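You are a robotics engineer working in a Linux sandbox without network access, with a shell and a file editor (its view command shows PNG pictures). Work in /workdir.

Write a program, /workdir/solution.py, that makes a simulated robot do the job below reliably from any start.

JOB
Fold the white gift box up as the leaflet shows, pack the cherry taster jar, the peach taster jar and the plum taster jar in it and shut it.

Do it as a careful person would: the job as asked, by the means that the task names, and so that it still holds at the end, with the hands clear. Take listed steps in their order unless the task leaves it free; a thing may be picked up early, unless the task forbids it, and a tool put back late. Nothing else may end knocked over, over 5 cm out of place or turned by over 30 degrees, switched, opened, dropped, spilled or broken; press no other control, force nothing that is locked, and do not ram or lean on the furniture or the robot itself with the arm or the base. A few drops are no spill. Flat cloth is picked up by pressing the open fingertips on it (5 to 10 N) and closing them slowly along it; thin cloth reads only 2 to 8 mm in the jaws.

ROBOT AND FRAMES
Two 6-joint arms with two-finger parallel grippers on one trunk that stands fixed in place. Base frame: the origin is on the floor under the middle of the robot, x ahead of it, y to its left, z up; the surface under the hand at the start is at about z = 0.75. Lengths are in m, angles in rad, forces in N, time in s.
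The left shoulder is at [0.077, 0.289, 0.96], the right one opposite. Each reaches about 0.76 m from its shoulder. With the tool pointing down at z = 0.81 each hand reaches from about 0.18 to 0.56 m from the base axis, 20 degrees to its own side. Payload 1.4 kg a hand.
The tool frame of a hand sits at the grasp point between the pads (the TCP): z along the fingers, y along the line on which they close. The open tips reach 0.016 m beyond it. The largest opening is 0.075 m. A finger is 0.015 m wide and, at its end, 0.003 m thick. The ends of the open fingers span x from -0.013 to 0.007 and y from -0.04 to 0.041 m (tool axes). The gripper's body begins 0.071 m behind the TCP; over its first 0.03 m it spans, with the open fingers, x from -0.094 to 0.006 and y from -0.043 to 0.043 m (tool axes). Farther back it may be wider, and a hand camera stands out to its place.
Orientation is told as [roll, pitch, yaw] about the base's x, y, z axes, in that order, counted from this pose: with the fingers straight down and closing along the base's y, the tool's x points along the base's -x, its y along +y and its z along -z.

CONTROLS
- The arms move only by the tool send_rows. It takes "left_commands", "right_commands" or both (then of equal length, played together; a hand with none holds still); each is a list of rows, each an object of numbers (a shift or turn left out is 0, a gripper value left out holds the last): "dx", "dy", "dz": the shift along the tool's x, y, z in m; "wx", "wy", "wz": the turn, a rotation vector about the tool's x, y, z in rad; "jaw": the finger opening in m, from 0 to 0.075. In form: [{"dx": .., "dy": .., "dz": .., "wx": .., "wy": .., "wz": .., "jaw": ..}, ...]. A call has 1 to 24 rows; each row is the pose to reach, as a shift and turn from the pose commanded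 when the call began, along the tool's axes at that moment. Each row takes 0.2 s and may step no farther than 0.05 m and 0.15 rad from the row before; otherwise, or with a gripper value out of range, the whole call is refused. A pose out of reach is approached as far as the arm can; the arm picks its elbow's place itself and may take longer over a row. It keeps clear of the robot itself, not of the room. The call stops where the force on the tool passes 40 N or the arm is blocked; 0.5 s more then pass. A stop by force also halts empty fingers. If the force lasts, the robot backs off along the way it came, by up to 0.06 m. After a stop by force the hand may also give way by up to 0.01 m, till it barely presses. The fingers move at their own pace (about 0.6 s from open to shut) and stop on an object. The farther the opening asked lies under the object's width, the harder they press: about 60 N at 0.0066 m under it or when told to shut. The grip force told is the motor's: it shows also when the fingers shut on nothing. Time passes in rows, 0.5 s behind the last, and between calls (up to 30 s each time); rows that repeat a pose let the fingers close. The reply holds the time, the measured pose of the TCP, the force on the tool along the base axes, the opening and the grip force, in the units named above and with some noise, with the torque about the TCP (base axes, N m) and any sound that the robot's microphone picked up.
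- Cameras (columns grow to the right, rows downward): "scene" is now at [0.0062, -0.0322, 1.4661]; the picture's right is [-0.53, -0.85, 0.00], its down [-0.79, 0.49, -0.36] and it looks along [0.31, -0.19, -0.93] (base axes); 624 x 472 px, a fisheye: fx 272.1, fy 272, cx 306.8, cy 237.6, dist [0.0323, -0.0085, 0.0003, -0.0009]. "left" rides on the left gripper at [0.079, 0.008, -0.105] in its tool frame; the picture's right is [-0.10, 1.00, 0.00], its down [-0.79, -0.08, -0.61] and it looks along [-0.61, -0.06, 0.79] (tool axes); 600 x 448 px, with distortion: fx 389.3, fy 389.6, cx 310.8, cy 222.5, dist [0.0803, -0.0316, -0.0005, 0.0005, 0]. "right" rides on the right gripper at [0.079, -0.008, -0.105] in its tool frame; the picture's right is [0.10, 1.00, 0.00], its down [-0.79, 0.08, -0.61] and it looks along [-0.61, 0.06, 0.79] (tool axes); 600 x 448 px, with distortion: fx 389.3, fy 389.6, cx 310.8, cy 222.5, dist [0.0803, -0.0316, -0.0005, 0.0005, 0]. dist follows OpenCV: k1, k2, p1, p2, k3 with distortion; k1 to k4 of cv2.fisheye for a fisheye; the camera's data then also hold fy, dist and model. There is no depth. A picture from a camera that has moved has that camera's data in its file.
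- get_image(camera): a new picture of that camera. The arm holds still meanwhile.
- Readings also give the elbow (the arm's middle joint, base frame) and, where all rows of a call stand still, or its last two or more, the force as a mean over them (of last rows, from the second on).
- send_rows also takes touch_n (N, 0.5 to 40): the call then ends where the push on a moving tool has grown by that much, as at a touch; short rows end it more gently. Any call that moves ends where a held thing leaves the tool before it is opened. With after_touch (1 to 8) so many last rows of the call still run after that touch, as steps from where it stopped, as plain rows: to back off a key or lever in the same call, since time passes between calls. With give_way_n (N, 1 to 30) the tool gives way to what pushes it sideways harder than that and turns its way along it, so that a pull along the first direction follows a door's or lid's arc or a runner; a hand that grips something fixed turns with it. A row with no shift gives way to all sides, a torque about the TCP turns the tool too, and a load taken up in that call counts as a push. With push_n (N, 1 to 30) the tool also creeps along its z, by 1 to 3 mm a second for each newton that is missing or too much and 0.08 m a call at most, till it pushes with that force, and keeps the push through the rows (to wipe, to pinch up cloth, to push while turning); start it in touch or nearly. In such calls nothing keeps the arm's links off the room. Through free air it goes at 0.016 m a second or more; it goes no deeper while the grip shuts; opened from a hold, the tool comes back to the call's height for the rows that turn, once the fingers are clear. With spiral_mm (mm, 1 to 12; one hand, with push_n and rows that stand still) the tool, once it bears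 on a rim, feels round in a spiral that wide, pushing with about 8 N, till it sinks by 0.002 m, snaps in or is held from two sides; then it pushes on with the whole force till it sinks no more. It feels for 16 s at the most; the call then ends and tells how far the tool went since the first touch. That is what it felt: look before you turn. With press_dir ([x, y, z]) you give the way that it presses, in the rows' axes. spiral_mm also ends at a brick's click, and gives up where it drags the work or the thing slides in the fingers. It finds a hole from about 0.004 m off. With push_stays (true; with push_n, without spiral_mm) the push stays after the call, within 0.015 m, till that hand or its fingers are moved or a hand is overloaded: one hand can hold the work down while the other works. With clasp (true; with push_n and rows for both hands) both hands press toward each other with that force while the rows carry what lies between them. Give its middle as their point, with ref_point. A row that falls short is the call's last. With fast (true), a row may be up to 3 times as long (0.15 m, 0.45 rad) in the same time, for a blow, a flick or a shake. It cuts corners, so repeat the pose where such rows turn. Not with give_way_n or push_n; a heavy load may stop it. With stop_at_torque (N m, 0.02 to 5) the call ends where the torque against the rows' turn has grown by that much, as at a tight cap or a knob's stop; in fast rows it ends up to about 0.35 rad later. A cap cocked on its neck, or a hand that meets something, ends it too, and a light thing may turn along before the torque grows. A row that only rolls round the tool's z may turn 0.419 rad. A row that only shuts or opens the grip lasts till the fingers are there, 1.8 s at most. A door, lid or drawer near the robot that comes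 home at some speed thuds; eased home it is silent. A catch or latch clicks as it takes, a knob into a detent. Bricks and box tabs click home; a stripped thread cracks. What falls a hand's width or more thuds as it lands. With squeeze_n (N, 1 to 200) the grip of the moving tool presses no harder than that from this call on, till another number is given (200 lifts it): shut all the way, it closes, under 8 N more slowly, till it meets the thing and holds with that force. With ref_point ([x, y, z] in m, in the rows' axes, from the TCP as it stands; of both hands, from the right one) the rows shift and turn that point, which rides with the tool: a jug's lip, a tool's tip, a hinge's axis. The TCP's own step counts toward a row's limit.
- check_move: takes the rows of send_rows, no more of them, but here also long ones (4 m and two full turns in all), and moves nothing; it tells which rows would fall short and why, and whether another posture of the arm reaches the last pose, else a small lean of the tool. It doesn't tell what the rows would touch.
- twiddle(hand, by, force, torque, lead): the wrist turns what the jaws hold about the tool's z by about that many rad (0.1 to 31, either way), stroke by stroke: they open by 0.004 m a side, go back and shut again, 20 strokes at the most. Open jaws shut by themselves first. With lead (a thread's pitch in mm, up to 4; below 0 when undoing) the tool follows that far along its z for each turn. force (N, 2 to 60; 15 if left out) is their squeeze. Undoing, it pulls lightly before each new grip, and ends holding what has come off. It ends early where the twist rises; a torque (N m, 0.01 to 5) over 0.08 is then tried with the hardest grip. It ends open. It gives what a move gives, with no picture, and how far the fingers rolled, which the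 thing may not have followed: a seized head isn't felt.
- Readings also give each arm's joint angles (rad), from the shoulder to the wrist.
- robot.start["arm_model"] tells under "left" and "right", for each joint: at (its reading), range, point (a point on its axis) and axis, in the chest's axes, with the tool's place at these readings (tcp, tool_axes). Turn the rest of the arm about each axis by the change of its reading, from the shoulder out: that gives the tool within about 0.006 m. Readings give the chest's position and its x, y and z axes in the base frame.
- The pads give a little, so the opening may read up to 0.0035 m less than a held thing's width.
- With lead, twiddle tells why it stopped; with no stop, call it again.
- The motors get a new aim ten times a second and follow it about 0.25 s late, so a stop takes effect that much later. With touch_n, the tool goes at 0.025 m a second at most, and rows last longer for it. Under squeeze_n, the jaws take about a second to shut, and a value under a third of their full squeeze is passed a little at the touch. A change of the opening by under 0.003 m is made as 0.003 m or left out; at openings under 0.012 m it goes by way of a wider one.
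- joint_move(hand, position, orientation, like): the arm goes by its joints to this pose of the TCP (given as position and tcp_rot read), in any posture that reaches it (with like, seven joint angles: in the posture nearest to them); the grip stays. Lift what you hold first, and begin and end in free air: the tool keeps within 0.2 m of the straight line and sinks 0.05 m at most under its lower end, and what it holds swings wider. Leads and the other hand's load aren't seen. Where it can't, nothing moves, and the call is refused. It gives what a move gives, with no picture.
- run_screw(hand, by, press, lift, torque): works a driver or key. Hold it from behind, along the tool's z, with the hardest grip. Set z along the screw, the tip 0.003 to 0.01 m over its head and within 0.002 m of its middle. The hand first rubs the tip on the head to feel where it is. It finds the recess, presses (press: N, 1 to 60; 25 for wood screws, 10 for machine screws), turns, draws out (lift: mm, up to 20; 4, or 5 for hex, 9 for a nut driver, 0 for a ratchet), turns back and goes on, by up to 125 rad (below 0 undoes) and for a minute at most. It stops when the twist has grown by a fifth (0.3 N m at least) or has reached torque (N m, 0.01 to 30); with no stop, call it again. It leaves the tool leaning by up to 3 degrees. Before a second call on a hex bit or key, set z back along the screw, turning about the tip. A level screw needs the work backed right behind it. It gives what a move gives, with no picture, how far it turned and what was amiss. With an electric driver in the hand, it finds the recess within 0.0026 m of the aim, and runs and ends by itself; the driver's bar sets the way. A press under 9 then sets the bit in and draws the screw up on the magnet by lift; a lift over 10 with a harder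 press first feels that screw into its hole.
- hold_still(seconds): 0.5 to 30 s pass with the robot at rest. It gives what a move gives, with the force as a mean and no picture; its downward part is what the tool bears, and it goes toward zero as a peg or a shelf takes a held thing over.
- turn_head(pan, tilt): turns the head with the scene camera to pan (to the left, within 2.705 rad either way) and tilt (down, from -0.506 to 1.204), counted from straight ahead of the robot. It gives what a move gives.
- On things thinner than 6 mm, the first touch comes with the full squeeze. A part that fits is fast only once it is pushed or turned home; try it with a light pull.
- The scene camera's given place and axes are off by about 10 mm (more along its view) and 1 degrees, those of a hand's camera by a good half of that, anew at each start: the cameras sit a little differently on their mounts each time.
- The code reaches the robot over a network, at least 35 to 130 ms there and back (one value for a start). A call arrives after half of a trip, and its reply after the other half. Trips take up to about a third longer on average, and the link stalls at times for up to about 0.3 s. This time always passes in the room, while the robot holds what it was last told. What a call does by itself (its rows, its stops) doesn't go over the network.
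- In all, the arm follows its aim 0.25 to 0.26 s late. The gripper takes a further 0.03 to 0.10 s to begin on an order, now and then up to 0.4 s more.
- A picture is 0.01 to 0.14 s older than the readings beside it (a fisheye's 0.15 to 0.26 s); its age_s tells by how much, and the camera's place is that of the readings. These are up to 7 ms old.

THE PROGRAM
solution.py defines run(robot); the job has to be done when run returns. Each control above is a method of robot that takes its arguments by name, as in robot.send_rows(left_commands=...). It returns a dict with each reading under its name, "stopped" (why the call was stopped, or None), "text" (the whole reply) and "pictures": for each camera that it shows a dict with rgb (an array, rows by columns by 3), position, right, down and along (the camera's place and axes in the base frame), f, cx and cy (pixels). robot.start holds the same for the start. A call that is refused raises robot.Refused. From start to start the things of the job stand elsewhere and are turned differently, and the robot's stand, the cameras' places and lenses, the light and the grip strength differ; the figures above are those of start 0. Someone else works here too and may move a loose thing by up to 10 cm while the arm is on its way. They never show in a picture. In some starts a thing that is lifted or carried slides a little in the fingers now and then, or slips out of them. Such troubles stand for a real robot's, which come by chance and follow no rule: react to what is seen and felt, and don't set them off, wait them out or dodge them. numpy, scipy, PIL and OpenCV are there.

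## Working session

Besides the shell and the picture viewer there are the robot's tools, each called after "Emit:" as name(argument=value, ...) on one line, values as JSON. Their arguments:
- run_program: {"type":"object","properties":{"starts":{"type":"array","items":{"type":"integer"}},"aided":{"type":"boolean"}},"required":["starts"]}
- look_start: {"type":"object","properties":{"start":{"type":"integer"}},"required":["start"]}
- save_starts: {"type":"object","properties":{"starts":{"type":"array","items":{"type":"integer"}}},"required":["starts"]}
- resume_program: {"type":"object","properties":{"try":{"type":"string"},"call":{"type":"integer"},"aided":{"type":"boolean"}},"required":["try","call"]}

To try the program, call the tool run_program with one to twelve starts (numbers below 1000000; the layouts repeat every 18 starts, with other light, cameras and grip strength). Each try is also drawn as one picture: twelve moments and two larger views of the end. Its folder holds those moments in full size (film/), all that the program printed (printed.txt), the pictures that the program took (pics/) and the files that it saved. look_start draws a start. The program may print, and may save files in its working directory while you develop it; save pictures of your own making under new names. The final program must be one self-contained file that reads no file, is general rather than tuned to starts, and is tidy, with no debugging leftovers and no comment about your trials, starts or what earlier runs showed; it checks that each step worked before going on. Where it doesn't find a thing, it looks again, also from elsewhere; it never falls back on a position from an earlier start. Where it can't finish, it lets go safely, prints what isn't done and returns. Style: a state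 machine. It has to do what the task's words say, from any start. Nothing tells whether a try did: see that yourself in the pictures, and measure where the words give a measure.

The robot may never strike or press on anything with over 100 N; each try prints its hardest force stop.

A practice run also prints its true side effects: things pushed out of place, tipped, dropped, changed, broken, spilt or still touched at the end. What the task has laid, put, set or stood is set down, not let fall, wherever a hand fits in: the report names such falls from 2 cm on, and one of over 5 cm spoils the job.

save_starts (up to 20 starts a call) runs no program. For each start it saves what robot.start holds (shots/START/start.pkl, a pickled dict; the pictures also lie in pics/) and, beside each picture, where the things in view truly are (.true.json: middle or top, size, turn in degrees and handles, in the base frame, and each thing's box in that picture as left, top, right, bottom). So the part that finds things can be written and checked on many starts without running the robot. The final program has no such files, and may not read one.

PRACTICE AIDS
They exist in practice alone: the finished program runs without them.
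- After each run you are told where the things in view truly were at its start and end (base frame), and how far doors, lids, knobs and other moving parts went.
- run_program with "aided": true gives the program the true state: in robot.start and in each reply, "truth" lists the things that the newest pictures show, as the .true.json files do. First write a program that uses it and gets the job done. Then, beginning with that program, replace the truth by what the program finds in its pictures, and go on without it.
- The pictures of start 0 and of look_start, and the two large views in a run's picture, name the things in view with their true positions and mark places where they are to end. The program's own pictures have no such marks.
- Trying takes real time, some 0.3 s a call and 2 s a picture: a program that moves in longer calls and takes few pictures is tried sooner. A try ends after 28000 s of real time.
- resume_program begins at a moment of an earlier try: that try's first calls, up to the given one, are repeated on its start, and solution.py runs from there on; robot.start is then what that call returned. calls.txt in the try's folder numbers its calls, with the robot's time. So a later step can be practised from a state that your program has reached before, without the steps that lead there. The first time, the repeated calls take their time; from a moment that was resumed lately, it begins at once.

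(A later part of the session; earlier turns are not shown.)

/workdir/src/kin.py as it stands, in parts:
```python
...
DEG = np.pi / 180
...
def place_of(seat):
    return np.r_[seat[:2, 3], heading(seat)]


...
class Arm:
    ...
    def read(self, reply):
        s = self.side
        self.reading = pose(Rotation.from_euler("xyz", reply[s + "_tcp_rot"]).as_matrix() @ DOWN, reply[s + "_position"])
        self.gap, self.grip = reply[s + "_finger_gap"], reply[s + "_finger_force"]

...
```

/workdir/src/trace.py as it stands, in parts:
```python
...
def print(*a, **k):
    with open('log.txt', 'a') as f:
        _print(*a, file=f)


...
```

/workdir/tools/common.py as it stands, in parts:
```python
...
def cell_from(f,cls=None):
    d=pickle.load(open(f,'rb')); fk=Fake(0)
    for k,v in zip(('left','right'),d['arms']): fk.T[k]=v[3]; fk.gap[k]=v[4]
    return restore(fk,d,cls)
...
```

```bash
cd /workdir; cat src/main.py
```

```text
# ---------------------------------------------------------------- the job, step by step

class Step:
    """A piece of folding: when it is due, how it is done, the angles that it should leave, and seats that suit both arms.

    Its seat has to suit the jobs ahead as well, and a step that latches a tab should end with a click.
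    """

    def __init__(self, title, due, job, outcome, seats, tries=5, ahead=lambda box: [], latches=False):
        self.title, self.due, self.job, self.outcome, self.seats = title, due, job, outcome, seats
        self.tries, self.ahead, self.latches = tries, ahead, latches


def side_wall(side, angles):
    return dict(zip([(name, side) for name in ("outer", "top", "inner")], angles))


def latched(side):
    """The angles that a latched side wall holds."""
    return {**side_wall(side, (90, 86, 94)), ("front ear", side): 89.5, ("back ear", side): 89.5, "front": 90, "back": 90}


def rolled(box, side):
    return box["outer", side] > 78 and box["top", side] + box["inner", side] > 155


def eared(box):
    return max(box[name, side] for name in ("front ear", "back ear") for side in (1, -1)) > 40


SIDES = {1: "right", -1: "left"}
SLOTS = np.array([0, -44, 44]) * MM
FRONT_SEATS = [(0.40, 0.11, 20), (0.39, 0.12, -150)]
BACK_SEATS = [(0.39, 0.05, 25), (0.40, 0.14, -155)]
EAR_SEATS = [(0.385, 0.11, -88)]
ROLL_SEATS = {1: [(0.37, 0.09, -74)], -1: [(0.40, -0.02, -86)]}
LID_SEATS = [(0.395, 0.0, -86), (0.39, 0.05, -122)]
JAR_SEATS = [(0.40, 0.03, -128), (0.40, 0.05, -55)]


def ear_step(wall, side):
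    ear = (wall + " ear", side)
    return Step("fold the %s %s in" % (SIDES[side], ear[0]), lambda box: box[ear] < 76 and not rolled(box, side),
                lambda box: ear_job(box, wall, side), {ear: 88}, EAR_SEATS)


def tilt_step(side):
    return Step("raise the %s side wall" % SIDES[side], lambda box: box["outer", side] < 14,
                lambda box: tilt_job(box, side), {("outer", side): 21}, EAR_SEATS)


def roll_step(side):
    return Step("roll the %s side wall over" % SIDES[side], lambda box: not rolled(box, side),
                lambda box: roll_job(box, side), latched(side), ROLL_SEATS[side], tries=8, latches=True)


def wing_step(side):
    return Step("fold the %s wing" % SIDES[side], lambda box: box["lid"] < 40 and box["wing", side] < 52,
                lambda box: wing_job(box, side), {("wing", side): 67}, LID_SEATS)


def crimp_step(side):
    return Step("crease the %s wing" % SIDES[side], lambda box: box["lid"] < 40 and box["wing", side] < 84,
                lambda box: crimp_wing_job(box, side), {("wing", side): 88}, LID_SEATS)


FOLDING = [
    Step("lift the floor off the table", lambda box: box["front"] < 14 and box["back"] < 5, pry_job, {"back": 8}, FRONT_SEATS, tries=7,
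         ahead=lambda box: [raise_front_job(pried(box))]),
    Step("raise the front wall", lambda box: box["front"] < 14, raise_front_job, {"front": 25}, FRONT_SEATS, tries=6),
    Step("raise the back wall", lambda box: box["back"] < 35, raise_back_job, {"back": 48}, BACK_SEATS),
    Step("crease the front wall", lambda box: box["front"] < (60 if eared(box) else 80), crease_front_job,
         {"front": 87, ("front ear", 1): -14, ("front ear", -1): -14}, FRONT_SEATS),
    Step("crease the back wall", lambda box: box["back"] < (55 if eared(box) else 76), crease_back_job,
         {"back": 85, ("back ear", 1): -7, ("back ear", -1): -7}, [(0.45, 0.11, -14), (0.49, 0.06, -155)]),
    *[ear_step(wall, side) for side in SIDES for wall in ("front", "back")],
    *map(tilt_step, SIDES), *map(roll_step, SIDES)]

SHUTTING = [
    *map(wing_step, SIDES),
    Step("fold the tuck", lambda box: box["lid"] < 40 and box["tuck"] < 28, tuck_job, {"tuck": 39}, LID_SEATS),
    Step("crease the tuck", lambda box: box["lid"] < 40 and box["tuck"] < 58, crimp_tuck_job, {"tuck": 70}, LID_SEATS),
    *map(crimp_step, SIDES),
    Step("shut the lid", lambda box: box["lid"] < 85, shut_job, {"lid": 90, "tuck": 89, ("wing", 1): 89, ("wing", -1): 89}, LID_SEATS)]


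class State(Enum):
    SURVEY = auto()
    CALIBRATE = auto()
    INSPECT = auto()
    PLAN = auto()
    RESEAT = auto()
    FOLD = auto()
    SEEK_JAR = auto()
    PICK_JAR = auto()
    PLACE_JAR = auto()
    RECOVER = auto()
    FINISH = auto()
    END = auto()


class Packer(Cell):
    """The state machine: each state is a method that does one thing and names the next state."""

    def __init__(self, robot):
        super().__init__(robot)
        self.calibrated, self.packed, self.clicked, self.counts = False, {}, set(), Counter()
        self.step = self.choice = self.pickup = None
        self.loose, self.others, self.goals = [], [], {}

    def run(self, state=State.SURVEY):
        while state is not State.END:
            state = self.advance(state)
        print("Not done: " + "; ".join(self.left()) if self.left() else "The box is folded, packed and shut.")

    def advance(self, state):
        try:
            return getattr(self, "on_" + state.name.lower())()
        except (Trouble, self.rig.robot.Refused) as trouble:
            print("%s: %s" % (state.name.lower(), trouble))
            if state is State.FINISH:
                return State.END
            return State.FINISH if self.worn_out(str(trouble), 6) or self.worn_out("troubles", 25) else State.RECOVER

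    def due(self, steps):
        """Those of some steps that are still to do; a tab that wasn't heard to click is pressed a few more times."""
        unheard = lambda step: step.latches and step not in self.clicked and self.counts[step] < 4
        untried = lambda step: step in SHUTTING and not self.counts[step]
        return [step for step in steps if step.due(self.box) or unheard(step) or untried(step)]

    def left(self):
        titles = lambda steps: [step.title for step in self.due(steps)]
        return titles(FOLDING) + ["pack the %s jar" % name for name in LIDS if name not in self.packed] + titles(SHUTTING)

    def worn_out(self, what, most):
        self.counts[what] += 1
        return self.counts[what] > most

    def disturbed(self, shapes):
        """Whether some pictures speak against the box's known place; after two alarms in a row the close looks are trusted."""
        if stays(shapes, self.box) or self.worn_out("alarms", 2):
            del self.counts["alarms"]
        return "alarms" in self.counts

    def on_survey(self):
        self.rig.scene_error = np.zeros(6)
        self.rig.take(self.rig.robot.turn_head(pan=0.15 + 0.25 * (self.counts["surveys"] % 3 - 1) * bool(self.counts["surveys"]), tilt=1.2))
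        if self.worn_out("surveys", 5):
            return State.FINISH
        share, seat = find_blank(self.survey_table())
        self.box = Box(seat)
        return State.CALIBRATE if share > 0.4 else State.SURVEY

    def on_calibrate(self):
        self.calibrate()
        self.survey_table()
        self.calibrated = True
        return State.PLAN

    def spreads(self, box, wide):
        """How far each crease may be from what is expected of it."""
        spread = {p.name: 18 if wide else 8 if abs(box[p.name]) > 3 else 2.5 for p in PANELS[1:]}
        spread["lid"] = max(spread["lid"], 6 * (box["back"] > 30))
        for step in self.clicked:
            spread.update(dict.fromkeys(step.outcome, 1.5))
        spread.update(dict.fromkeys(self.loose, 55))
        return np.r_[1e-3, list(spread.values())] * DEG

    def overlook(self, expected, spread):
        """The box as the scene camera shows it, if need be with the arms out of the way; else as it is expected."""
        for anywhere in (False, True):
            if anywhere:
                self.park(*self.upper_first())
            result = locate(self.shapes([]), expected, spread, self.others, anywhere)
            if result.share > 0.45 and result.found.sum() > 25:
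                return result.box
        return expected

    def on_inspect(self):
        """Look at the box, from the head and then from new places with the hands, until the pictures agree on its state."""
        expected, lost = self.box.folded({name: angle for step in self.clicked for name, angle in step.outcome.items()}), True
        for attempt in range(6):
            spread = self.spreads(expected, attempt > 2 or self.counts[self.step] > 1)
            if lost:
                self.box = self.overlook(expected, spread)
            shapes = self.glance(self.loose, [self.box] + self.others[:1])
            result = locate(shapes, expected.at(self.box.T), spread, self.others + [self.box], attempt > 1)
            lost = result.share < 0.45
            if not lost:
                self.box = result.box
            if result.share > 0.6 - 0.03 * attempt and (attempt > 1 or all(map(result.shows, self.loose[:1]))):
                for shape in shapes:
                    shape.teach(self.box)
                self.loose, self.others = [], []
                return State.PLAN
        raise Trouble("the box can't be made out")

    def delivery(self):
        """A free place on the box's floor for the next jar, clear of wings and tuck, and how far aside of it the jar is lowered."""
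        taken = np.array([foot[0] for foot in self.packed.values()] + [1.0])
        x = next((x for x in SLOTS if abs(taken - x).min() > 25 * MM), SLOTS[-1])
        neighbour = taken[abs(taken - x).argmin()]
        clearance = (50 + 3 * self.counts["drops", self.wanted]) * MM - abs(x - neighbour)
        return vec(x, -4 * MM, CARD), np.sign(x - neighbour) * np.clip(clearance, 0, 14 * MM)

    def way_to(self, motions, seats, picky=False):
        """The best plan for some motions: where the box is or, if that is poor, on a seat that is much better."""
        job = Job(self, *motions)
        here = job.best()
        if not seats or here.good and not picky:
            return here
        far = job.best([(x, y, yaw * DEG) for x, y, yaw in seats], np.array([0.08, 0.1, 0.45]))
        if far.room < 0.3:
            far = cheapest(far, job.best([(0.4, 0.12, yaw) for yaw in (-2.4, -0.8, 0.8, 2.4)], np.array([0.14, 0.18, 0.9])))
        here = cheapest(here, job.brought_here(far))
        cheaper = far.cost + 3 < 0.7 * here.cost and far.room > min(here.room, 0.4)
        roomier = far.good and not here.good and far.room > here.room + 0.12
        return far if roomier or cheaper and (picky or not here.good) else here

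    def on_plan(self):
        """Find the next piece of work and a way to do it, where the box is or on a better seat."""
        self.wanted, self.step = None, next(iter(self.due(FOLDING + SHUTTING)), None)
        if self.step not in FOLDING and len(self.packed) < len(LIDS):
            self.wanted = next(name for name in LIDS if name not in self.packed)
            title, seats, picky = "pack the %s jar" % self.wanted, JAR_SEATS, False
            if any(arm.laden for arm in self.arms):
                jobs, state = [[Ferry(self.box, None, *self.delivery(), (self.pickup.x[0],) * 2)]], State.PLACE_JAR
            else:
                jobs, state = [[Ferry(self.box, self.jars[self.wanted], *self.delivery())]], State.PICK_JAR
        elif self.step:
            title, seats, picky, state = self.step.title, self.step.seats, self.counts[self.step] > 1, State.FOLD
            jobs = self.step.ahead(self.box) * (self.counts["moves", title] < 5 and not self.counts[self.step]) + [self.step.job(self.box)]
        else:
            return State.FINISH
        for motions in jobs:
            self.choice = self.way_to(motions, self.goals.get(title, seats) * (self.counts["moves", title] < 9), picky)
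            if apart(self.choice.seat, self.box.seat()) > MM:
                self.goals[title] = [place_of(self.choice.seat) / [1, 1, DEG]]
                self.counts["moves", title] += 1
                return State.RESEAT
        self.barred = []
        if self.choice.room < 0:
            raise Trouble("no way to " + title)
        return state

    def on_reseat(self):
        self.wanted = None
        choice = self.plan_move(self.choice.seat)
        if choice is None:
            self.barred, self.goals = self.barred + [self.choice.seat], {}
            return State.PLAN
        if not self.disturbed(self.shapes([self.approach(choice)])):
            self.perform(choice)
        return State.INSPECT

    def on_fold(self):
        step, before, clicks = self.step, self.box, self.rig.clicks
        if self.disturbed(self.shapes([self.approach(self.choice)])):
            return State.INSPECT
        if self.worn_out(step, step.tries):
            return State.FINISH
        self.clicked.discard(step)
        self.loose, self.others = list(step.outcome), [before] + part_way(before, step.outcome)
        try:
            self.perform(self.choice)
        finally:
            self.box = before.folded(step.outcome)
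            if step.latches and self.rig.clicks > clicks:
                self.clicked.add(step)
                self.loose, self.others = [], []
        return State.INSPECT

    def see_jar(self, sight, around, span):
        """Whether a picture shows the wanted jar near a place; then its foot is noted."""
        score, foot = find_jar(sight, self.wanted, self.level_at(around), span)
        if score > 0.18:
            self.jars[self.wanted] = find_jar(sight, self.wanted, self.level_at(foot), 0.04)[1]
        return score > 0.18

    def in_box(self):
        """Count the wanted jar as packed if it was last seen standing in the box."""
        foot = apply(inv(self.box.seat()), self.jars[self.wanted])
        if (abs(foot[:2]) < [0.075, 0.04]).all():
            self.packed[self.wanted] = foot
            del self.jars[self.wanted]
        return self.wanted in self.packed

    def on_seek_jar(self):
        """Look for the wanted jar all over the table, and then from close by at the likely places."""
        if self.worn_out(("searches", self.wanted), 6):
            return State.FINISH
        self.park(*self.upper_first())
        last, sight = self.jars[self.wanted], self.rig.sight()
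        self.see_jar(sight, last, 0.14) or self.see_jar(sight, vec(0.43, -0.03, 0), 0.36)
        for place in (self.jars[self.wanted], self.box.T[:3, 3], last, (last + self.box.T[:3, 3]) / 2):
            arm = self.arms[int(place[1] < 0.1)]
            q = self.clear_postures(arm, place + 0.02 * RANDOM.normal(size=(4000, 3)), (0.25, 0.33))
            if len(q):
                self.travel(arm, min(q, key=lambda q: (arm.tool_at(q) @ arm.mount)[2, 2]), keep_other=False)
                if self.see_jar(self.rig.sight(arm), place, 0.14):
                    self.in_box()
                    return State.INSPECT
        return State.SEEK_JAR

    def on_pick_jar(self):
        choice, planned = self.choice, self.jars[self.wanted]
        arm = self.approach(choice)
        if not self.see_jar(self.rig.sight(arm), planned, 0.06):
            return State.SEEK_JAR
        if self.worn_out(("picks", self.wanted), 8):
            return State.FINISH
        if norm(self.jars[self.wanted] - planned) > 15 * MM:
            return State.PLAN
        self.pickup = Choice(Job(self, Ferry(self.box, self.jars[self.wanted], None)), choice.arms, choice.x, choice.cost)
        self.perform(self.pickup)
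        arm.laden = holds_jar(arm)
        return State.PLAN if arm.laden else State.SEEK_JAR

    def on_place_jar(self):
        arm, slot = self.approach(self.choice), apply(self.box.seat(), self.delivery()[0])
        arm.laden = holds_jar(arm)
        if not arm.laden:
            return State.SEEK_JAR
        if self.disturbed(self.shapes([arm])):
            return State.INSPECT
        self.counts["drops", self.wanted] += 1
        self.perform(self.choice)
        arm.laden, self.jars[self.wanted] = False, slot
        return State.PLAN if self.see_jar(self.rig.sight(arm), slot, 0.05) and self.in_box() else State.SEEK_JAR

    def on_recover(self):
        """Get the hands out of whatever went wrong, and look again."""
        for arm in self.upper_first():
            arm.laden = arm.laden and holds_jar(arm)
            try:
                self.park(arm)
            except Trouble:
                self.back_out(arm, arm.jaw)
        return State.INSPECT if self.calibrated else State.SURVEY

    def on_finish(self):
        """Put back a jar that is still held, and take the hands away."""
        for arm in self.arms:
            if arm.laden:
                keys = Job(self, Ferry(self.box, self.jars[self.wanted], None)).keys(np.r_[self.pickup.x[:-3], 0, 0, 0])[0][::-1]
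                q = arm.solve(on_table(0, 0, 0) @ np.array([key.T for key in keys]))[0]
                self.travel(arm, q[0], keep_other=False)
                for goal, key in zip(q[1:], keys[1:]):
                    self.rig.move(arm, goal, key.jaw, speed=0.05, rest=4)
                arm.laden = False
        self.park(*self.upper_first())
        return State.END


def holds_jar(arm):
    return 33 * MM < arm.gap < 48 * MM


def part_way(box, outcome):
    """States in which a step may leave a side flap that it didn't get home."""
    sides = [name[1] for name in outcome if name[0] == "inner"]
    curls = [(0, 0), (15, 15), (28, 38), (41, 63), (60, 70), (95, 65)]
    return [box.folded(side_wall(side, (outer, *curl))) for side in sides for outer in range(10, 91, 10) for curl in curls]


def run(robot):
    Packer(robot).run()
```

```bash
cd /workdir; cat src/find.py; head -c 3000 runs/076_start31/log.txt
```

```text
# ---------------------------------------------------------------- finding things from above

def path_samples(corners, step=5 * MM):
    """Points along an anticlockwise path, and its outward normals."""
    points, normals = [], []
    for a, b in zip(np.array(corners[:-1], float), np.array(corners[1:], float)):
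        t = np.arange(step / 2, norm(b - a), step) / norm(b - a)
        points += list(a + t[:, None] * (b - a))
        normals += [unit([b[1] - a[1], a[0] - b[0]])] * len(t)
    return np.array(points), np.array(normals)


def blank_outline():
    beside = np.c_[EDGE_POINT + 4 * MM * EDGE_NORMAL].T
    free = np.min([p.beyond(beside) for p in PANELS], 0) > 0
    return EDGE_POINT[free], EDGE_NORMAL[free]


TRAY = np.array([120, 260, 11]) * MM
LEAFLET = np.array([420, 200, 270]) * MM
BLANK_OUTLINE = blank_outline()
TRAY_OUTLINE = path_samples(TRAY[:2] / 2 * [(-1, -1), (1, -1), (1, 1), (-1, 1), (-1, -1)])
LEAFLET_FOOT = path_samples([(0.08, 0.23), (0, 0.21), (0, -0.21), (0.08, -0.23)])
TABLE_CORNER = path_samples([(0, 0.9), (0, 0), (0.55, 0)], 10 * MM)


class Plan:
    """A picture laid out on a level, as if seen from straight above."""
    STEP = 4 * MM
    XS, YS = np.arange(0.05, 1.0, STEP), np.arange(-0.7, 0.8, STEP)

    def __init__(self, sight, height):
        grid = vec(self.XS[:, None], self.YS, TABLE + height)
        self.red, self.green, self.blue = np.log(np.moveaxis(sight.view.sample(grid, T=sight.T), -1, 0) + np.float32(8))
        self.clear = sight.view.sample(grid, 1 - sight.hidden, sight.T)

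    def match(self, feature, contrast, outline, yaws, blur=1.0, allowed=None):
        """The best place of an outline within which a feature is higher than outside, and the share that fits."""
        smooth = cv2.GaussianBlur(feature, (0, 0), blur)
        slope = np.array(np.gradient(smooth)) * 2.5 * blur
        slope *= self.clear / np.maximum(np.hypot(*slope), contrast)
        size = 2 * int(norm(outline[0]).max() / self.STEP) + 5
        best = -1, None
        for yaw in yaws:
            points, normals = (v @ turn(yaw * EZ)[:2, :2].T for v in outline)
            kernels = np.zeros((size, size, 2), np.float32)
            np.add.at(kernels, tuple((points / self.STEP + size // 2).round().astype(int).T), -normals / len(points))
            score = sum(cv2.filter2D(slope[i], -1, kernels[..., i], borderType=cv2.BORDER_CONSTANT) for i in (0, 1))
            if allowed is not None:
                score *= allowed
            i, j = np.unravel_index(score.argmax(), score.shape)
            if score[i, j] > best[0]:
                best = score[i, j], on_table(self.XS[i], self.YS[j], yaw)
        return best


def find_blank(sight):
    plan = Plan(sight, CARD)
    return plan.match(plan.blue, 0.15, BLANK_OUTLINE, np.arange(-180, 180, 2.5) * DEG, 1.3)


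def find_tray(sight):
    plan = Plan(sight, TRAY[2])
    return plan.match(plan.red - plan.green, 0.25, TRAY_OUTLINE, np.arange(-90, 90, 2.5) * DEG)


def find_table(sight):
    """The table's near right corner; the table lies along its x and y."""
    plan = Plan(sight, 0)
    plan.clear[plan.XS < 0.215] *= 0.3
    return plan.match(plan.red - plan.blue, 0.25, TABLE_CORNER, np.arange(-60, 60, 1.5) * DEG, 2)


def find_leaflet(sight, table):
    """The middle of the leaflet's foot; the leaflet leans along its x."""
    plan = Plan(sight, 0)
    depth = apply(inv(table), vec(plan.XS[:, None], plan.YS, TABLE))[..., 0]
    return plan.match(plan.blue, 0.25, LEAFLET_FOOT, heading(table) + np.arange(-30, 31, 1.5) * DEG, 1.3, (depth > 0.3) & (depth < 0.7))


JAR_RADIUS, JAR_HEIGHT = 21 * MM, 38 * MM
# How much darker than its white label each jar's lid is, in the logarithms of red, green and blue.
LIDS = {"cherry": (0.38, 1.22, 1.16), "peach": (-0.03, 0.35, 0.92), "plum": (0.76, 1.12, 0.68)}


def find_jar(sight, name, around, span):
    """The foot of the standing jar with this lid, within a span of a place on the level it stands on, and how clearly it shows."""
    step = max(MM, span / 130)
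    axis = np.arange(-span, span, step)
    grid = around + vec(axis[:, None], axis, JAR_HEIGHT)
    colour = np.log(sight.view.sample(grid, T=sight.T) + np.float32(8))
    reach = int(JAR_RADIUS / step)
    clear = cv2.erode(sight.view.sample(grid, 1 - sight.hidden, sight.T), np.ones((reach, reach)), borderValue=0) > 0.5
    patch = vec(*np.ogrid[-reach:reach + 1, -reach:reach + 1]) * step / MM
    mean = lambda mask: cv2.filter2D(colour, -1, mask / np.float32(mask.sum()))
    tints = {kind: unit(tint).astype(np.float32) for kind, tint in dict(LIDS, grey=(1, 1, 1)).items()}
    scores = dict.fromkeys(tints, np.float32(0))
    for yaw in np.arange(0, 180, 15) * DEG:
        along, across = np.moveaxis(patch @ turn(yaw * EZ)[:2, :2], -1, 0)
        label, lid = mean((abs(along) < 14.5) & (abs(across) < 6)), norm(patch) < 19
        darker = np.array([label - mean(lid & (s * across > 7) & (t * along > 0)) for s in (1, -1) for t in (1, -1)])
        for kind, tint in tints.items():
            depth = darker @ tint
            scores[kind] = np.maximum(scores[kind], (depth - 2.5 * norm(darker - depth[..., None] * tint)).mean(0) - 1.5 * depth.std(0))
    rival = cv2.dilate(np.max([scores[kind] for kind in tints if kind != name], 0), np.ones((reach, reach)))
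    score = scores[name] * clear * (scores[name] > rival)
    i, j = np.unravel_index(score.argmax(), score.shape)
    return score[i, j], grid[i, j] - JAR_HEIGHT * EZ
0 -- SURVEY n0 
6 -- CALIBRATE n4 
135 cal  box(0.325 0.129 0.750 y-67 t0) |  (332 126 y-67 t0)
135 -- PLAN n52 
135 plan lift the floor off the table: r cost 49 room 0.42 cpu 22 -> (0.54 -0.06 -101)
135 -- RESEAT n52 
135 -- PLAN n52 
135 plan lift the floor off the table: r cost 92 room 0.41 cpu 21 -> (0.54 -0.06 -95)
135 -- RESEAT n52 
135 -- PLAN n52 
135 plan lift the floor off the table: r cost 104 room 0.29 cpu 21 -> (0.54 -0.06 -86)
135 -- RESEAT n52 
135 -- PLAN n52 
135 plan lift the floor off the table: r cost 126 room 0.89 cpu 22 -> (0.54 -0.06 176)
135 -- RESEAT n52 
135 -- PLAN n52 
135 plan lift the floor off the table: r cost 140 room -0.08 cpu 22 -> (0.54 -0.06 -82)
135 -- RESEAT n52 
135 -- PLAN n52 
135 plan lift the floor off the table: r cost 994 room 0.53 cpu 8 -> (0.47 0.02 -145)
135 -- RESEAT n52 
135 -- PLAN n52 
135 plan lift the floor off the table: r cost 1019 room 0.59 cpu 8 -> (0.47 0.02 -152)
135 -- RESEAT n52 
135 -- PLAN n52 
135 plan lift the floor off the table: r cost 137 room 1.53 cpu 14 -> (0.54 -0.06 -174)
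135 -- RESEAT n52 
135 -- PLAN n52 
135 plan lift the floor off the table: r cost 168 room 1.30 cpu 13 -> (0.54 -0.04 -167)
135 -- RESEAT n52 
135 -- PLAN n52 
plan: no way to lift the floor off the table
135 -- RECOVER n52 
135 -- INSPECT n52 
135 look1 sh0.92  box(0.325 0.128 0.750 y-67 t0) ERR -7 2 y-0.2  cpu 0
171 look3 sh0.95  box(0.325 0.128 0.750 y-67 t0) ERR -7 2 y-0.2  cpu 0
171 -- PLAN n58 
plan: no way to lift the floor off the table
171 -- RECOVER n58 
181 -- INSPECT n60 
181 look1 sh0.91  box(0.325 0.128 0.750 y-67 t0) ERR -7 2 y-0.2  cpu 0
188 look3 sh0.93  box(0.324 0.128 0.750 y-67 t0) ERR -8 2 y-0.2  cpu 0
188 -- PLAN n66 
plan: no way to lift the floor off the table
188 -- RECOVER n66 
198 -- INSPECT n68 
198 look1 sh0.93  box(0.325 0.128 0.750 y-67 t0) ERR -7 2 y-0.2  cpu 0
207 look3 sh0.93  box(0.325 0.129 0.750 y-67 t0) ERR -7 3 y-0.1  cpu 0
207 -- PLAN n74 
plan: no way to lift the floor off the table
207 -- RECOVER n74 
220 -- INSPECT n76 
220 look1 sh0.93  box(0.325 0.128 0.750 y-67 t0) ERR -7 2 y-0.2  cpu 0
228 look3 sh0.95  box(0.325 0.129 0.750 y-67 t0) ERR -7 3 y-0.3  cpu 0
228 -- PLAN n82 
plan: no way to lift the floor off the table
228 -- RECOVER n82 
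241 -- INSPECT n84 
241 look1 sh0.92  box(0.325 0.128 0.750 y-67 t0) ERR -7 2 y-0.2  cpu 0
250 look3 sh0.95  box(0.325 0.129 0.750 y-67 t0) ERR -7 3 y-0.3  cpu 0
250 -- PLAN n90 
plan: no way to lift the floor off the table
250 -- RECOVER n90 
261 -- INSPECT n92 
261 look1 sh0.92  box(0.325 0.128 0.750 y-67 t0) ERR -7 2 y-0.3  cpu 0
270 look3 sh0.93  box(0.325 0.129 0.751 y-67 t0) ERR -7 3 y-0.2  cpu 0
270 -- PLAN n98 
plan: no way to lift the floor off the table
270 -- FINISH n98 
Not done: lift the floor off the table; raise the front wall; raise the back wall; crease the front wall; crease the back wall; fold the right front ear in; fold the right back ear in; fold the left front ear in; fold the left back ear in; raise the r
```

```bash
cd /workdir; export OMP_NUM_THREADS=1; cat > /tmp/a.py <<'E'
exec(open('/workdir/tools/common.py').read())
c=cell_from('runs/076_start31/cp52.pkl')
print('table',place_of(c.table)/[1,1,DEG])
for n in ('tray','leaflet'):
    s=getattr(c,n); print(n,place_of(s.seat)/[1,1,DEG],s.half)
print(c.jars)
E
python3 /tmp/a.py; ls shots; ls shots/0; python3 tools/brief.py 076 23 25 32
```

```text
table [  0.262  -0.392 -30.   ]
tray [  0.286  -0.252 -27.5  ] [0.06 0.13]
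leaflet [ 1.002 -0.356  0.   ] [0.1  0.21]
{'cherry': array([ 0.252, -0.325,  0.754]), 'peach': array([ 0.286, -0.252,  0.754]), 'plum': array([ 0.32 , -0.181,  0.754])}
0
1
10
11
12
13
14
15
16
17
2
3
4
5
6
7
8
9
pics
start.pkl
23  126:lifot>>>. 282:rafw. 313:rabw>>>>>. 573:crfw>>. 701:crbw>. 786:forfei>. 869:forbei. 901:folfei>. 976:folbei. 1010:rarsw. 1043:ralsw. 1073:rorswo>. 1192:rolswo>. 1312:ch>.. 1384:pe.. 1430:pl.. 1472:forw. 1522:folw>. 1593:fot>. 1662:crt. 1703:crrw. 1755:crlw. 1806:shl.
25  138:lifot. 183:rafw. 214:rabw> [reseat: a move was stopped: stopped in row 8 (left hand): force on tool pas]>.>. [fold: a move was stopped: stopped in row 24 (right hand): force on tool pas] 436:crfw. 487:rabw. 539:crfw. 597:crbw>. 674:forfei>. 753:forbei. 785:folfei>. 864:folbei. 897:rarsw. 926:ralsw. 954:rorswo>. 1069:rolswo>. 1184:ch>.. 1255:pe.. 1295:pl.. 1332:forw. 1382:folw>. 1455:fot>. 1522:crt. 1553:crrw. 1598:crlw. 1652:shl.
32  131:lifot>>>> [reseat: a move was stopped: stopped in row 10 (left hand): force on tool pa]. 341:rafw. 373:rabw>. 460:crfw. 511:crbw>. 592:forfei>. 673:forbei. 708:folfei>. 782:folbei>. 856:rarsw. 884:ralsw. 913:rorswo. 983:rolswo>. 1091:ch>.. 1166:pe.. 1204:pl.. 1244:forw. 1296:folw>. 1373:fot>. 1439:crt. 1477:crrw. 1527:crlw. 1576:shl..{rW+12}
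```

Emit:
look_start(start=31)

```text
clock: 0.0
left_position: [0.2631, 0.0688, 1.0046]
left_tcp_rot: [-0.007, 0.002, -0.004]
left_ft_force: [0.5, 0.7, -0.4]
left_ft_torque: [0.02, 0.0, -0.01]
left_finger_gap: 0.075
left_finger_force: 0.0
left_joint angles: [0.749, 0.258, 0.0, 1.436, 1.445, 1.564, 0.745]
left_elbow: [0.1238, 0.2409, 1.215]
right_position: [0.3201, -0.2338, 0.9624]
right_tcp_rot: [0.009, -0.012, 0.0]
right_ft_force: [0.1, -1.0, 0.0]
right_ft_torque: [-0.01, 0.03, 0.02]
right_finger_gap: 0.075
right_finger_force: 0.1
right_joint angles: [0.213, 0.138, 0.0, 1.745, 1.244, 1.566, 0.213]
right_elbow: [0.1149, -0.288, 1.2209]
chest position: [-0.0, 0.0001, 0.9599]
chest axes: [[1.0, -0.0004, 0.0], [0.0004, 1.0, 0.0], [0.0, 0.0, 1.0]]
head pan, tilt: [0.316, 1.033]
pictures: runs/077_start31/pics/000_scene.png, runs/077_start31/pics/000_right.png, runs/077_start31/pics/000_left.png
```

View /workdir/runs/077_start31/pics/000_scene.png

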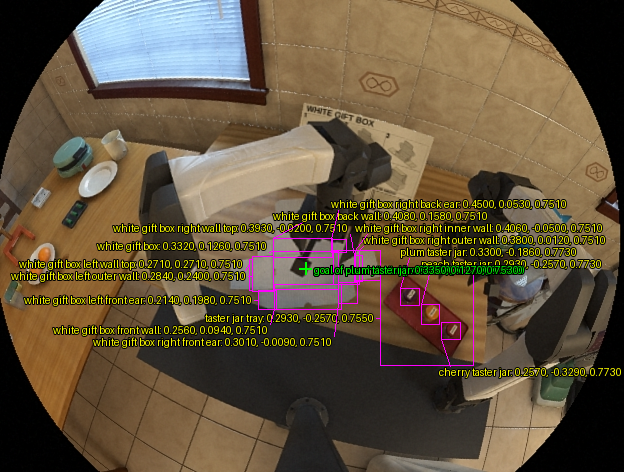

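```bash
cd /workdir; ls runs/077_start31 runs/077_start31/pics shots/0/pics runs/076_start31/; ls runs/076_start23 | grep -v '^cp\|^look'; cat runs/076_start31/calls.txt | head -8
```

```text
runs/076_start31/:
calls.txt
cp52.pkl
cp58.pkl
cp66.pkl
cp74.pkl
cp82.pkl
cp90.pkl
cp98.pkl
film.png
log.txt
look53.pkl
look58.pkl
look61.pkl
look66.pkl
look69.pkl
look74.pkl
look77.pkl
look82.pkl
look85.pkl
look90.pkl
look93.pkl
look98.pkl
printed.txt
solution.py

runs/077_start31:
pics

runs/077_start31/pics:
000_left.json
000_left.png
000_right.json
000_right.png
000_scene.json
000_scene.png

shots/0/pics:
000_left.json
000_left.png
000_left.true.json
000_right.json
000_right.png
000_right.true.json
000_scene.json
000_scene.png
000_scene.true.json
calls.txt
film.png
log.txt
printed.txt
solution.py
1 1.2 s turn_head
2 3.3 s send_rows
3 6.2 s send_rows
4 6.3 s get_image
5 23.1 s send_rows
6 23.3 s get_image
7 27.9 s send_rows
8 28.1 s get_image
```

```bash
cd /workdir; cat src/trace.py; cat src/rig.py; cat shots/0/pics/000_scene.true.json | head -c 1500; ls exp | tail -8
```

```text
import traceback
CPU = time.process_time
_locate, _stays, ME, _print = locate, stays, [], print


def print(*a, **k):
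    with open('log.txt', 'a') as f:
        _print(*a, file=f)


def locate(shapes, expected, spread, others=(), anywhere=False):
    t, c = CPU(), ME[0]
    r = _locate(shapes, expected, spread, others, anywhere)
    c.keep('look', shapes, expected=(expected.T, expected.angles), spread=spread, others=[b.angles for b in others], lost=anywhere, got=(r.box.T, r.box.angles))
    state_text(c.rig.reply)
    s = ''
    if 'box' in TRUE:
        tb = true_box(); d = (r.box.angles - tb.angles) / DEG
        s = 'ERR %.0f %.0f y%.1f ' % (*(r.box.T[:2, 3] - tb.T[:2, 3]) * 1000, wrap(heading(r.box.T) - heading(tb.T)) / DEG) + ' '.join('%s%+d' % (short(p.name), v) for p, v in zip(PANELS, d) if abs(v) > 4)
    c.say('look%d sh%.2f' % (len(shapes), r.share), box_text(r.box), s, 'cpu %.0f' % (CPU() - t))
    return r


def stays(shapes, box):
    r, c = _stays(shapes, box), ME[0]
    if not r:
        c.say('ALARM', box_text(box).split('box')[1], '| true', state_text(c.rig.reply))
        c.keep('moved', shapes, expected=(box.T, box.angles))
    return r


class Traced(Packer):
    LIMIT = 2700
    STOP = None
    crashes = 0

    def __init__(self, robot):
        Packer.__init__(self, robot)
        ME[:] = [self]
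        rig = self.rig
        def take(reply):
            Rig.take(rig, reply)
            extra = [l for l in reply['text'].split('\n') if l and not l.startswith(('stops so', 'left_', 'right_', 'clock', 'chest', 'head', 'left joints', 'right joints'))]
            if extra or reply['stopped']:
                self.say('TEXT n%d' % rig.robot.n, ' '.join(extra)[:420], *(['F', reply['left_ft_force'], reply['right_ft_force']] if reply['stopped'] else []), *([reply['left_joint angles'], reply['right_joint angles']] if 'would meet' in reply['text'] else []))
            return reply
        rig.take = take

    def clock(self):
        return self.rig.reply['clock']

    def say(self, *a):
        print('%d' % self.clock(), *a)

    def run(self, state=State.SURVEY):
        Packer.run(self, state)
        self.say('END', self.left(), state_text(self.rig.reply), 'cpu %d' % CPU())
        _print('END %d' % self.clock(), self.left()[:2], 'troubles', self.counts['troubles'], 'crashes', self.crashes)

    def advance(self, state):
        if self.clock() > self.LIMIT or self.crashes > 2 or (self.STOP and self.STOP(self)):
            return State.END
        if state is State.PLAN:
            checkpoint(self, clicked=[s.title for s in self.clicked])
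        self.say('--', state.name, 'n%d' % self.rig.robot.n, (self.step.title if state is State.FOLD else self.wanted if 'JAR' in state.name else ''))
        try:
            return Packer.advance(self, state)
        except Exception:
            print(traceback.format_exc()); self.crashes += 1
            return State.RECOVER

    def on_calibrate(self):
        r = Packer.on_calibrate(self)
        self.say('cal', box_text(self.box), '|', state_text(self.rig.reply))
        return r

    def on_plan(self):
        t = CPU()
        r = Packer.on_plan(self)
        if r is not State.FINISH:
            ch = self.choice
            self.say('plan %s: %s cost %.0f room %.2f cpu %d' % (self.wanted or self.step.title, ch.arms[0].side[0], ch.cost, ch.room, CPU() - t),
                     '-> (%.2f %.2f %d)' % (*ch.seat[:2, 3], heading(ch.seat) / DEG) if r is State.RESEAT else '')
        return r

    def keep(self, tag, shapes, **more):
        sights = [(dict(s.sight.view.__dict__, rgb=cv2.imencode('.jpg', s.sight.view.rgb, [1, 97])[1]), s.sight.T, zlib.compress((s.sight.hidden > 0).tobytes())) for s in shapes]
        cams = [next(getattr(k, 'side', 'scene') for k, p in self.palettes.items() if p is s.palette) for s in shapes]
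        pickle.dump(dict(sights=sights, cams=cams, true=dict(TRUE), table=self.table, **more), open('%s%d.pkl' % (tag, self.rig.robot.n), 'wb'))

    def perform(self, choice):
        self.say('do', '+'.join(type(m).__name__ for m in choice.job.motions), choice.arms[0].side[0], ' '.join('%.2f' % v if abs(v) < 10 else '%d' % v for v in choice.x))
        rig, seat = self.rig, self.box.seat()
        def noted(motions, **pace):
            r = Rig.move_together(rig, motions, **pace)
            if len(motions) > 1 or 'speed' in pace:
                note(rig, '   .', list(motions)[-1], seat)
            return r
        rig.move_together = noted
        try:
            Packer.perform(self, choice)
        finally:
            del rig.move_together

    def see_jar(self, sight, around, span):
        score, foot = find_jar(sight, self.wanted, self.level_at(around), span)
        r = Packer.see_jar(self, sight, around, span)
        true = [t['centre'] for n, t in TRUE.items() if isinstance(n, str) and self.wanted in n and 'centre' in t]
        self.say('jar %s %.2f' % (self.wanted, score), (self.jars[self.wanted] if r else foot).round(3), 'true', true)
        return r


# ---------------------------------------------------------------- the robot

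class Rig:
    """Moves the arms along paths of true joint angles, and takes pictures."""

    def __init__(self, robot):
        self.robot = robot
        self.arms = [Arm(robot.start, side) for side in ("left", "right")]
        self.scene_error = np.zeros(6)
        self.reply, self.clicks = robot.start, 0

    def other(self, arm):
        return self.arms[arm is self.arms[0]]

    def take(self, reply):
        self.reply = reply
        self.clicks += "click" in reply["text"]
        for arm in self.arms:
            arm.read(reply)
        return reply

    def rows(self, ways, speed):
        """For each arm the aims of its joints and its opening in every row, along straight lines between given ones."""
        ways = {arm: np.vstack([arm.aims, way]) for arm, way in ways.items()}
        stops = np.arange(len(next(iter(ways.values()))))
        along = lambda way, t: np.stack([np.interp(t, stops, k) for k in way.T], -1)
        t, steps = np.linspace(0, stops[-1], 16 * stops[-1] + 1), []
        for arm, way in ways.items():
            fine = along(way, t)
            T = arm.chain.forward(fine[:, :6])[0]
            steps += [norm(np.diff(T[:, :3, 3], axis=0)) / (0.2 * speed),
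                      norm(rotvec(T[1:, :3, :3] @ np.swapaxes(T[:-1, :3, :3], 1, 2))) / min(0.13, 1.2 * speed),
                      np.abs(np.diff(fine[:, :6], axis=0)).max(1) / 0.16, np.abs(np.diff(fine[:, 6])) / 0.02]
        count = np.r_[0, np.cumsum(np.max(steps, 0) + 1e-6)]
        t = np.interp(np.linspace(0, count[-1], int(count[-1]) + 2)[1:], count, t)
        return {arm: along(way, t) for arm, way in ways.items()}

    def send(self, paths, options):
        """One call's worth of rows; gives how many were done before a stop or one that fell short, else None."""
        commands, poses = {}, {}
        for arm, path in paths.items():
            poses[arm] = np.array([arm.aim, *arm.chain.forward(path[:24, :6])[0]])
            commands[arm.side + "_commands"] = rows = []
            for D, jaw in zip(inv(arm.aim) @ poses[arm][1:], path[:, 6]):
                rows.append(dict(zip(("dx", "dy", "dz", "wx", "wy", "wz"), map(float, np.r_[D[:3, 3], rotvec(D[:3, :3])]))))
                if abs(jaw - arm.jaw) > 4 * MM or (jaw == path[-1, 6] and jaw != arm.jaw):
                    rows[-1]["jaw"] = arm.jaw = float(np.clip(jaw, 0, WIDE))
            arm.aim = poses[arm][-1]
        reply = self.take(self.robot.send_rows(**commands, **options))
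        if reply["stopped"]:
            row = re.search(r"stopped in row (\d+)", reply["text"])
            done = int(row[1]) - 1 if row else len(rows) - 1
            for arm in self.arms:
                arm.aim = arm.reading
            for arm, path in paths.items():
                arm.jaw = path[done, 6]
            return done
        short = re.search(r"out of reach.*?row (\d+).*?short by ([\d.]+) m and ([\d.]+) rad", reply["text"])
        if short:
            for arm in paths:
                last, missed = poses[arm][int(short[1]) - 1:][:2]
                step = difference(missed, last)
                lost = (float(short[2]) + 0.1 * float(short[3])) / (norm(step[3:]) + 0.1 * norm(step[:3]) + 1e-9)
                arm.aim, arm.astray = nudged(last, max(1 - lost, 0) * step), True
            return int(short[1]) - 1

    def follow(self, ways, speed, rest=0, persist=0, **options):
        """Play aims of the joints; so many times go on although something slid out from between the fingers."""
        idle = {arm: arm.aims[None] for arm in self.arms if arm not in ways}
        paths = {arm: np.vstack([path] + [path[-1]] * rest) for arm, path in self.rows(ways, speed).items()}
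        for first in range(0, len(next(iter(paths.values()))), 24):
            done = self.send({arm: path[first:] for arm, path in paths.items()}, options)
            if done is not None:
                slid = "left the tool" in str(self.reply["stopped"])
                if slid and idle:
                    self.send(self.rows(idle, speed), {})
                rest_of_way = {arm: path[first + done:] for arm, path in paths.items()}
                return bool(slid and persist) and self.follow(rest_of_way, speed, rest, persist - 1, **options)
        return True

    def move_together(self, motions, speed=0.18, dwell=0, exact=False, **options):
        """Take arms through true joint angles, leaning on the soft joints so that the fingertips exert given loads."""
        ways = {arm: np.c_[qs - arm.bend(qs) + arm.give(qs, loads) + arm.trim, np.broadcast_to(jaws, len(qs))]
                for arm, (qs, jaws, loads) in motions.items()}
        done = self.follow(ways, speed, **options)
        if done and dwell:
            self.take(self.robot.hold_still(seconds=dwell))
        for arm in motions if done and exact else ():
            self.home_in(arm, motions[arm][0][-1])
        return done

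    def home_in(self, arm, q):
        """Add to an arm's aims what friction keeps its joints short of some angles."""
        miss = lambda: norm(apply(arm.tool_at(q), TIP) - apply(arm.tool, TIP))
        for _ in range(3):
            if 1.5 * MM < miss() < 14 * MM:
                arm.trim = arm.trim + q - arm.q
                self.move(arm, q, rest=1)
        if miss() > 8 * MM:
            raise Trouble("the %s hand meets something" % arm.side)

    def settle(self, arm):
        """In free air, tell an arm its pose anew if a row has fallen short."""
        if arm.astray:
            T, angles = arm.reading, self.reply[arm.side + "_joint angles"]
            turned = Rotation.from_matrix(T[:3, :3] @ DOWN).as_euler("xyz")
            try:
                self.take(self.robot.joint_move(hand=arm.side, position=T[:3, 3].tolist(), orientation=turned.tolist(), like=list(angles)))
                arm.aim, arm.astray = T, False
            except self.robot.Refused:
                pass

    def move(self, arm, qs, jaws=None, **options):
        return self.move_together({arm: (np.atleast_2d(qs), arm.jaw if jaws is None else jaws, np.zeros(6))}, **options)

    def sight(self, arm=None):
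        """A picture from a hand's camera, or from the scene camera, with the camera's true pose."""
        name = arm.side if arm else "scene"
        self.picture = self.robot.get_image(camera=name)
        view = View(self.picture["pictures"][name])
        T = arm.camera(view.T) if arm else nudged(view.T, self.scene_error)
        return Sight(view, T, np.vstack([np.c_[balls(a, a.q, a.gap), RADII] for a in self.arms]))
{"time_s": 0.0, "things": [{"name": "white gift box", "centre": [0.439, 0.144, 0.751], "size": [0.186, 0.103, 0.003], "yaw": 48.0, "tilt": 0, "foot_top_z": [0.75, 0.753], "box": [144, 225, 206, 269]}, {"name": "cherry taster jar", "centre": [0.357, -0.165, 0.773], "size": [0.042, 0.042, 0.038], "yaw": -96.0, "tilt": 0, "foot_top_z": [0.754, 0.792], "box": [268, 202, 284, 221]}, {"name": "white gift box inside", "top": [0.437, 0.146, 0.753], "size": [0.142, 0.076], "yaw": 48.0}, {"name": "peach taster jar", "centre": [0.437, -0.173, 0.773], "size": [0.042, 0.042, 0.038], "yaw": -96.0, "tilt": 0, "foot_top_z": [0.754, 0.792], "box": [257, 182, 273, 200]}, {"name": "plum taster jar", "centre": [0.517, -0.181, 0.773], "size": [0.042, 0.042, 0.038], "yaw": -96.0, "tilt": 0, "foot_top_z": [0.754, 0.792], "box": [248, 166, 260, 180]}, {"name": "white gift box left back ear", "centre": [0.304, 0.114, 0.751], "handles": [[0.296, 0.099, 0.751]], "moves": "turns", "axis": [-0.74, 0.67, 0.0], "pivot": [0.318, 0.132, 0.751], "now": 0.0, "shut_open": [90.0, 0.0], "box": [188, 269, 209, 291]}, {"name": "white gift box left outer wall", "centre": [0.357, 0.051, 0.751], "moves": "turns", "axis": [-0.74, 0.67, 0.0], "pivot": [0.377, 0.074, 0.751], "now": -0.0, "shut_open": [90.0, 0.0], "box": [195, 234, 226, 273]}, {"name": "white gift box left lid wing", "centre": [0.249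, 0.175, 0.751], "handles": [[0.227, 0.165, 0.751]], "moves": "turns", "axis": [-0.74, 0.67, 0.0], "pivot": [0.265, 0.19, 0.e44.py
e45.py
e46.py
e5.py
e6.py
e7.py
e8.py
e9.py
```

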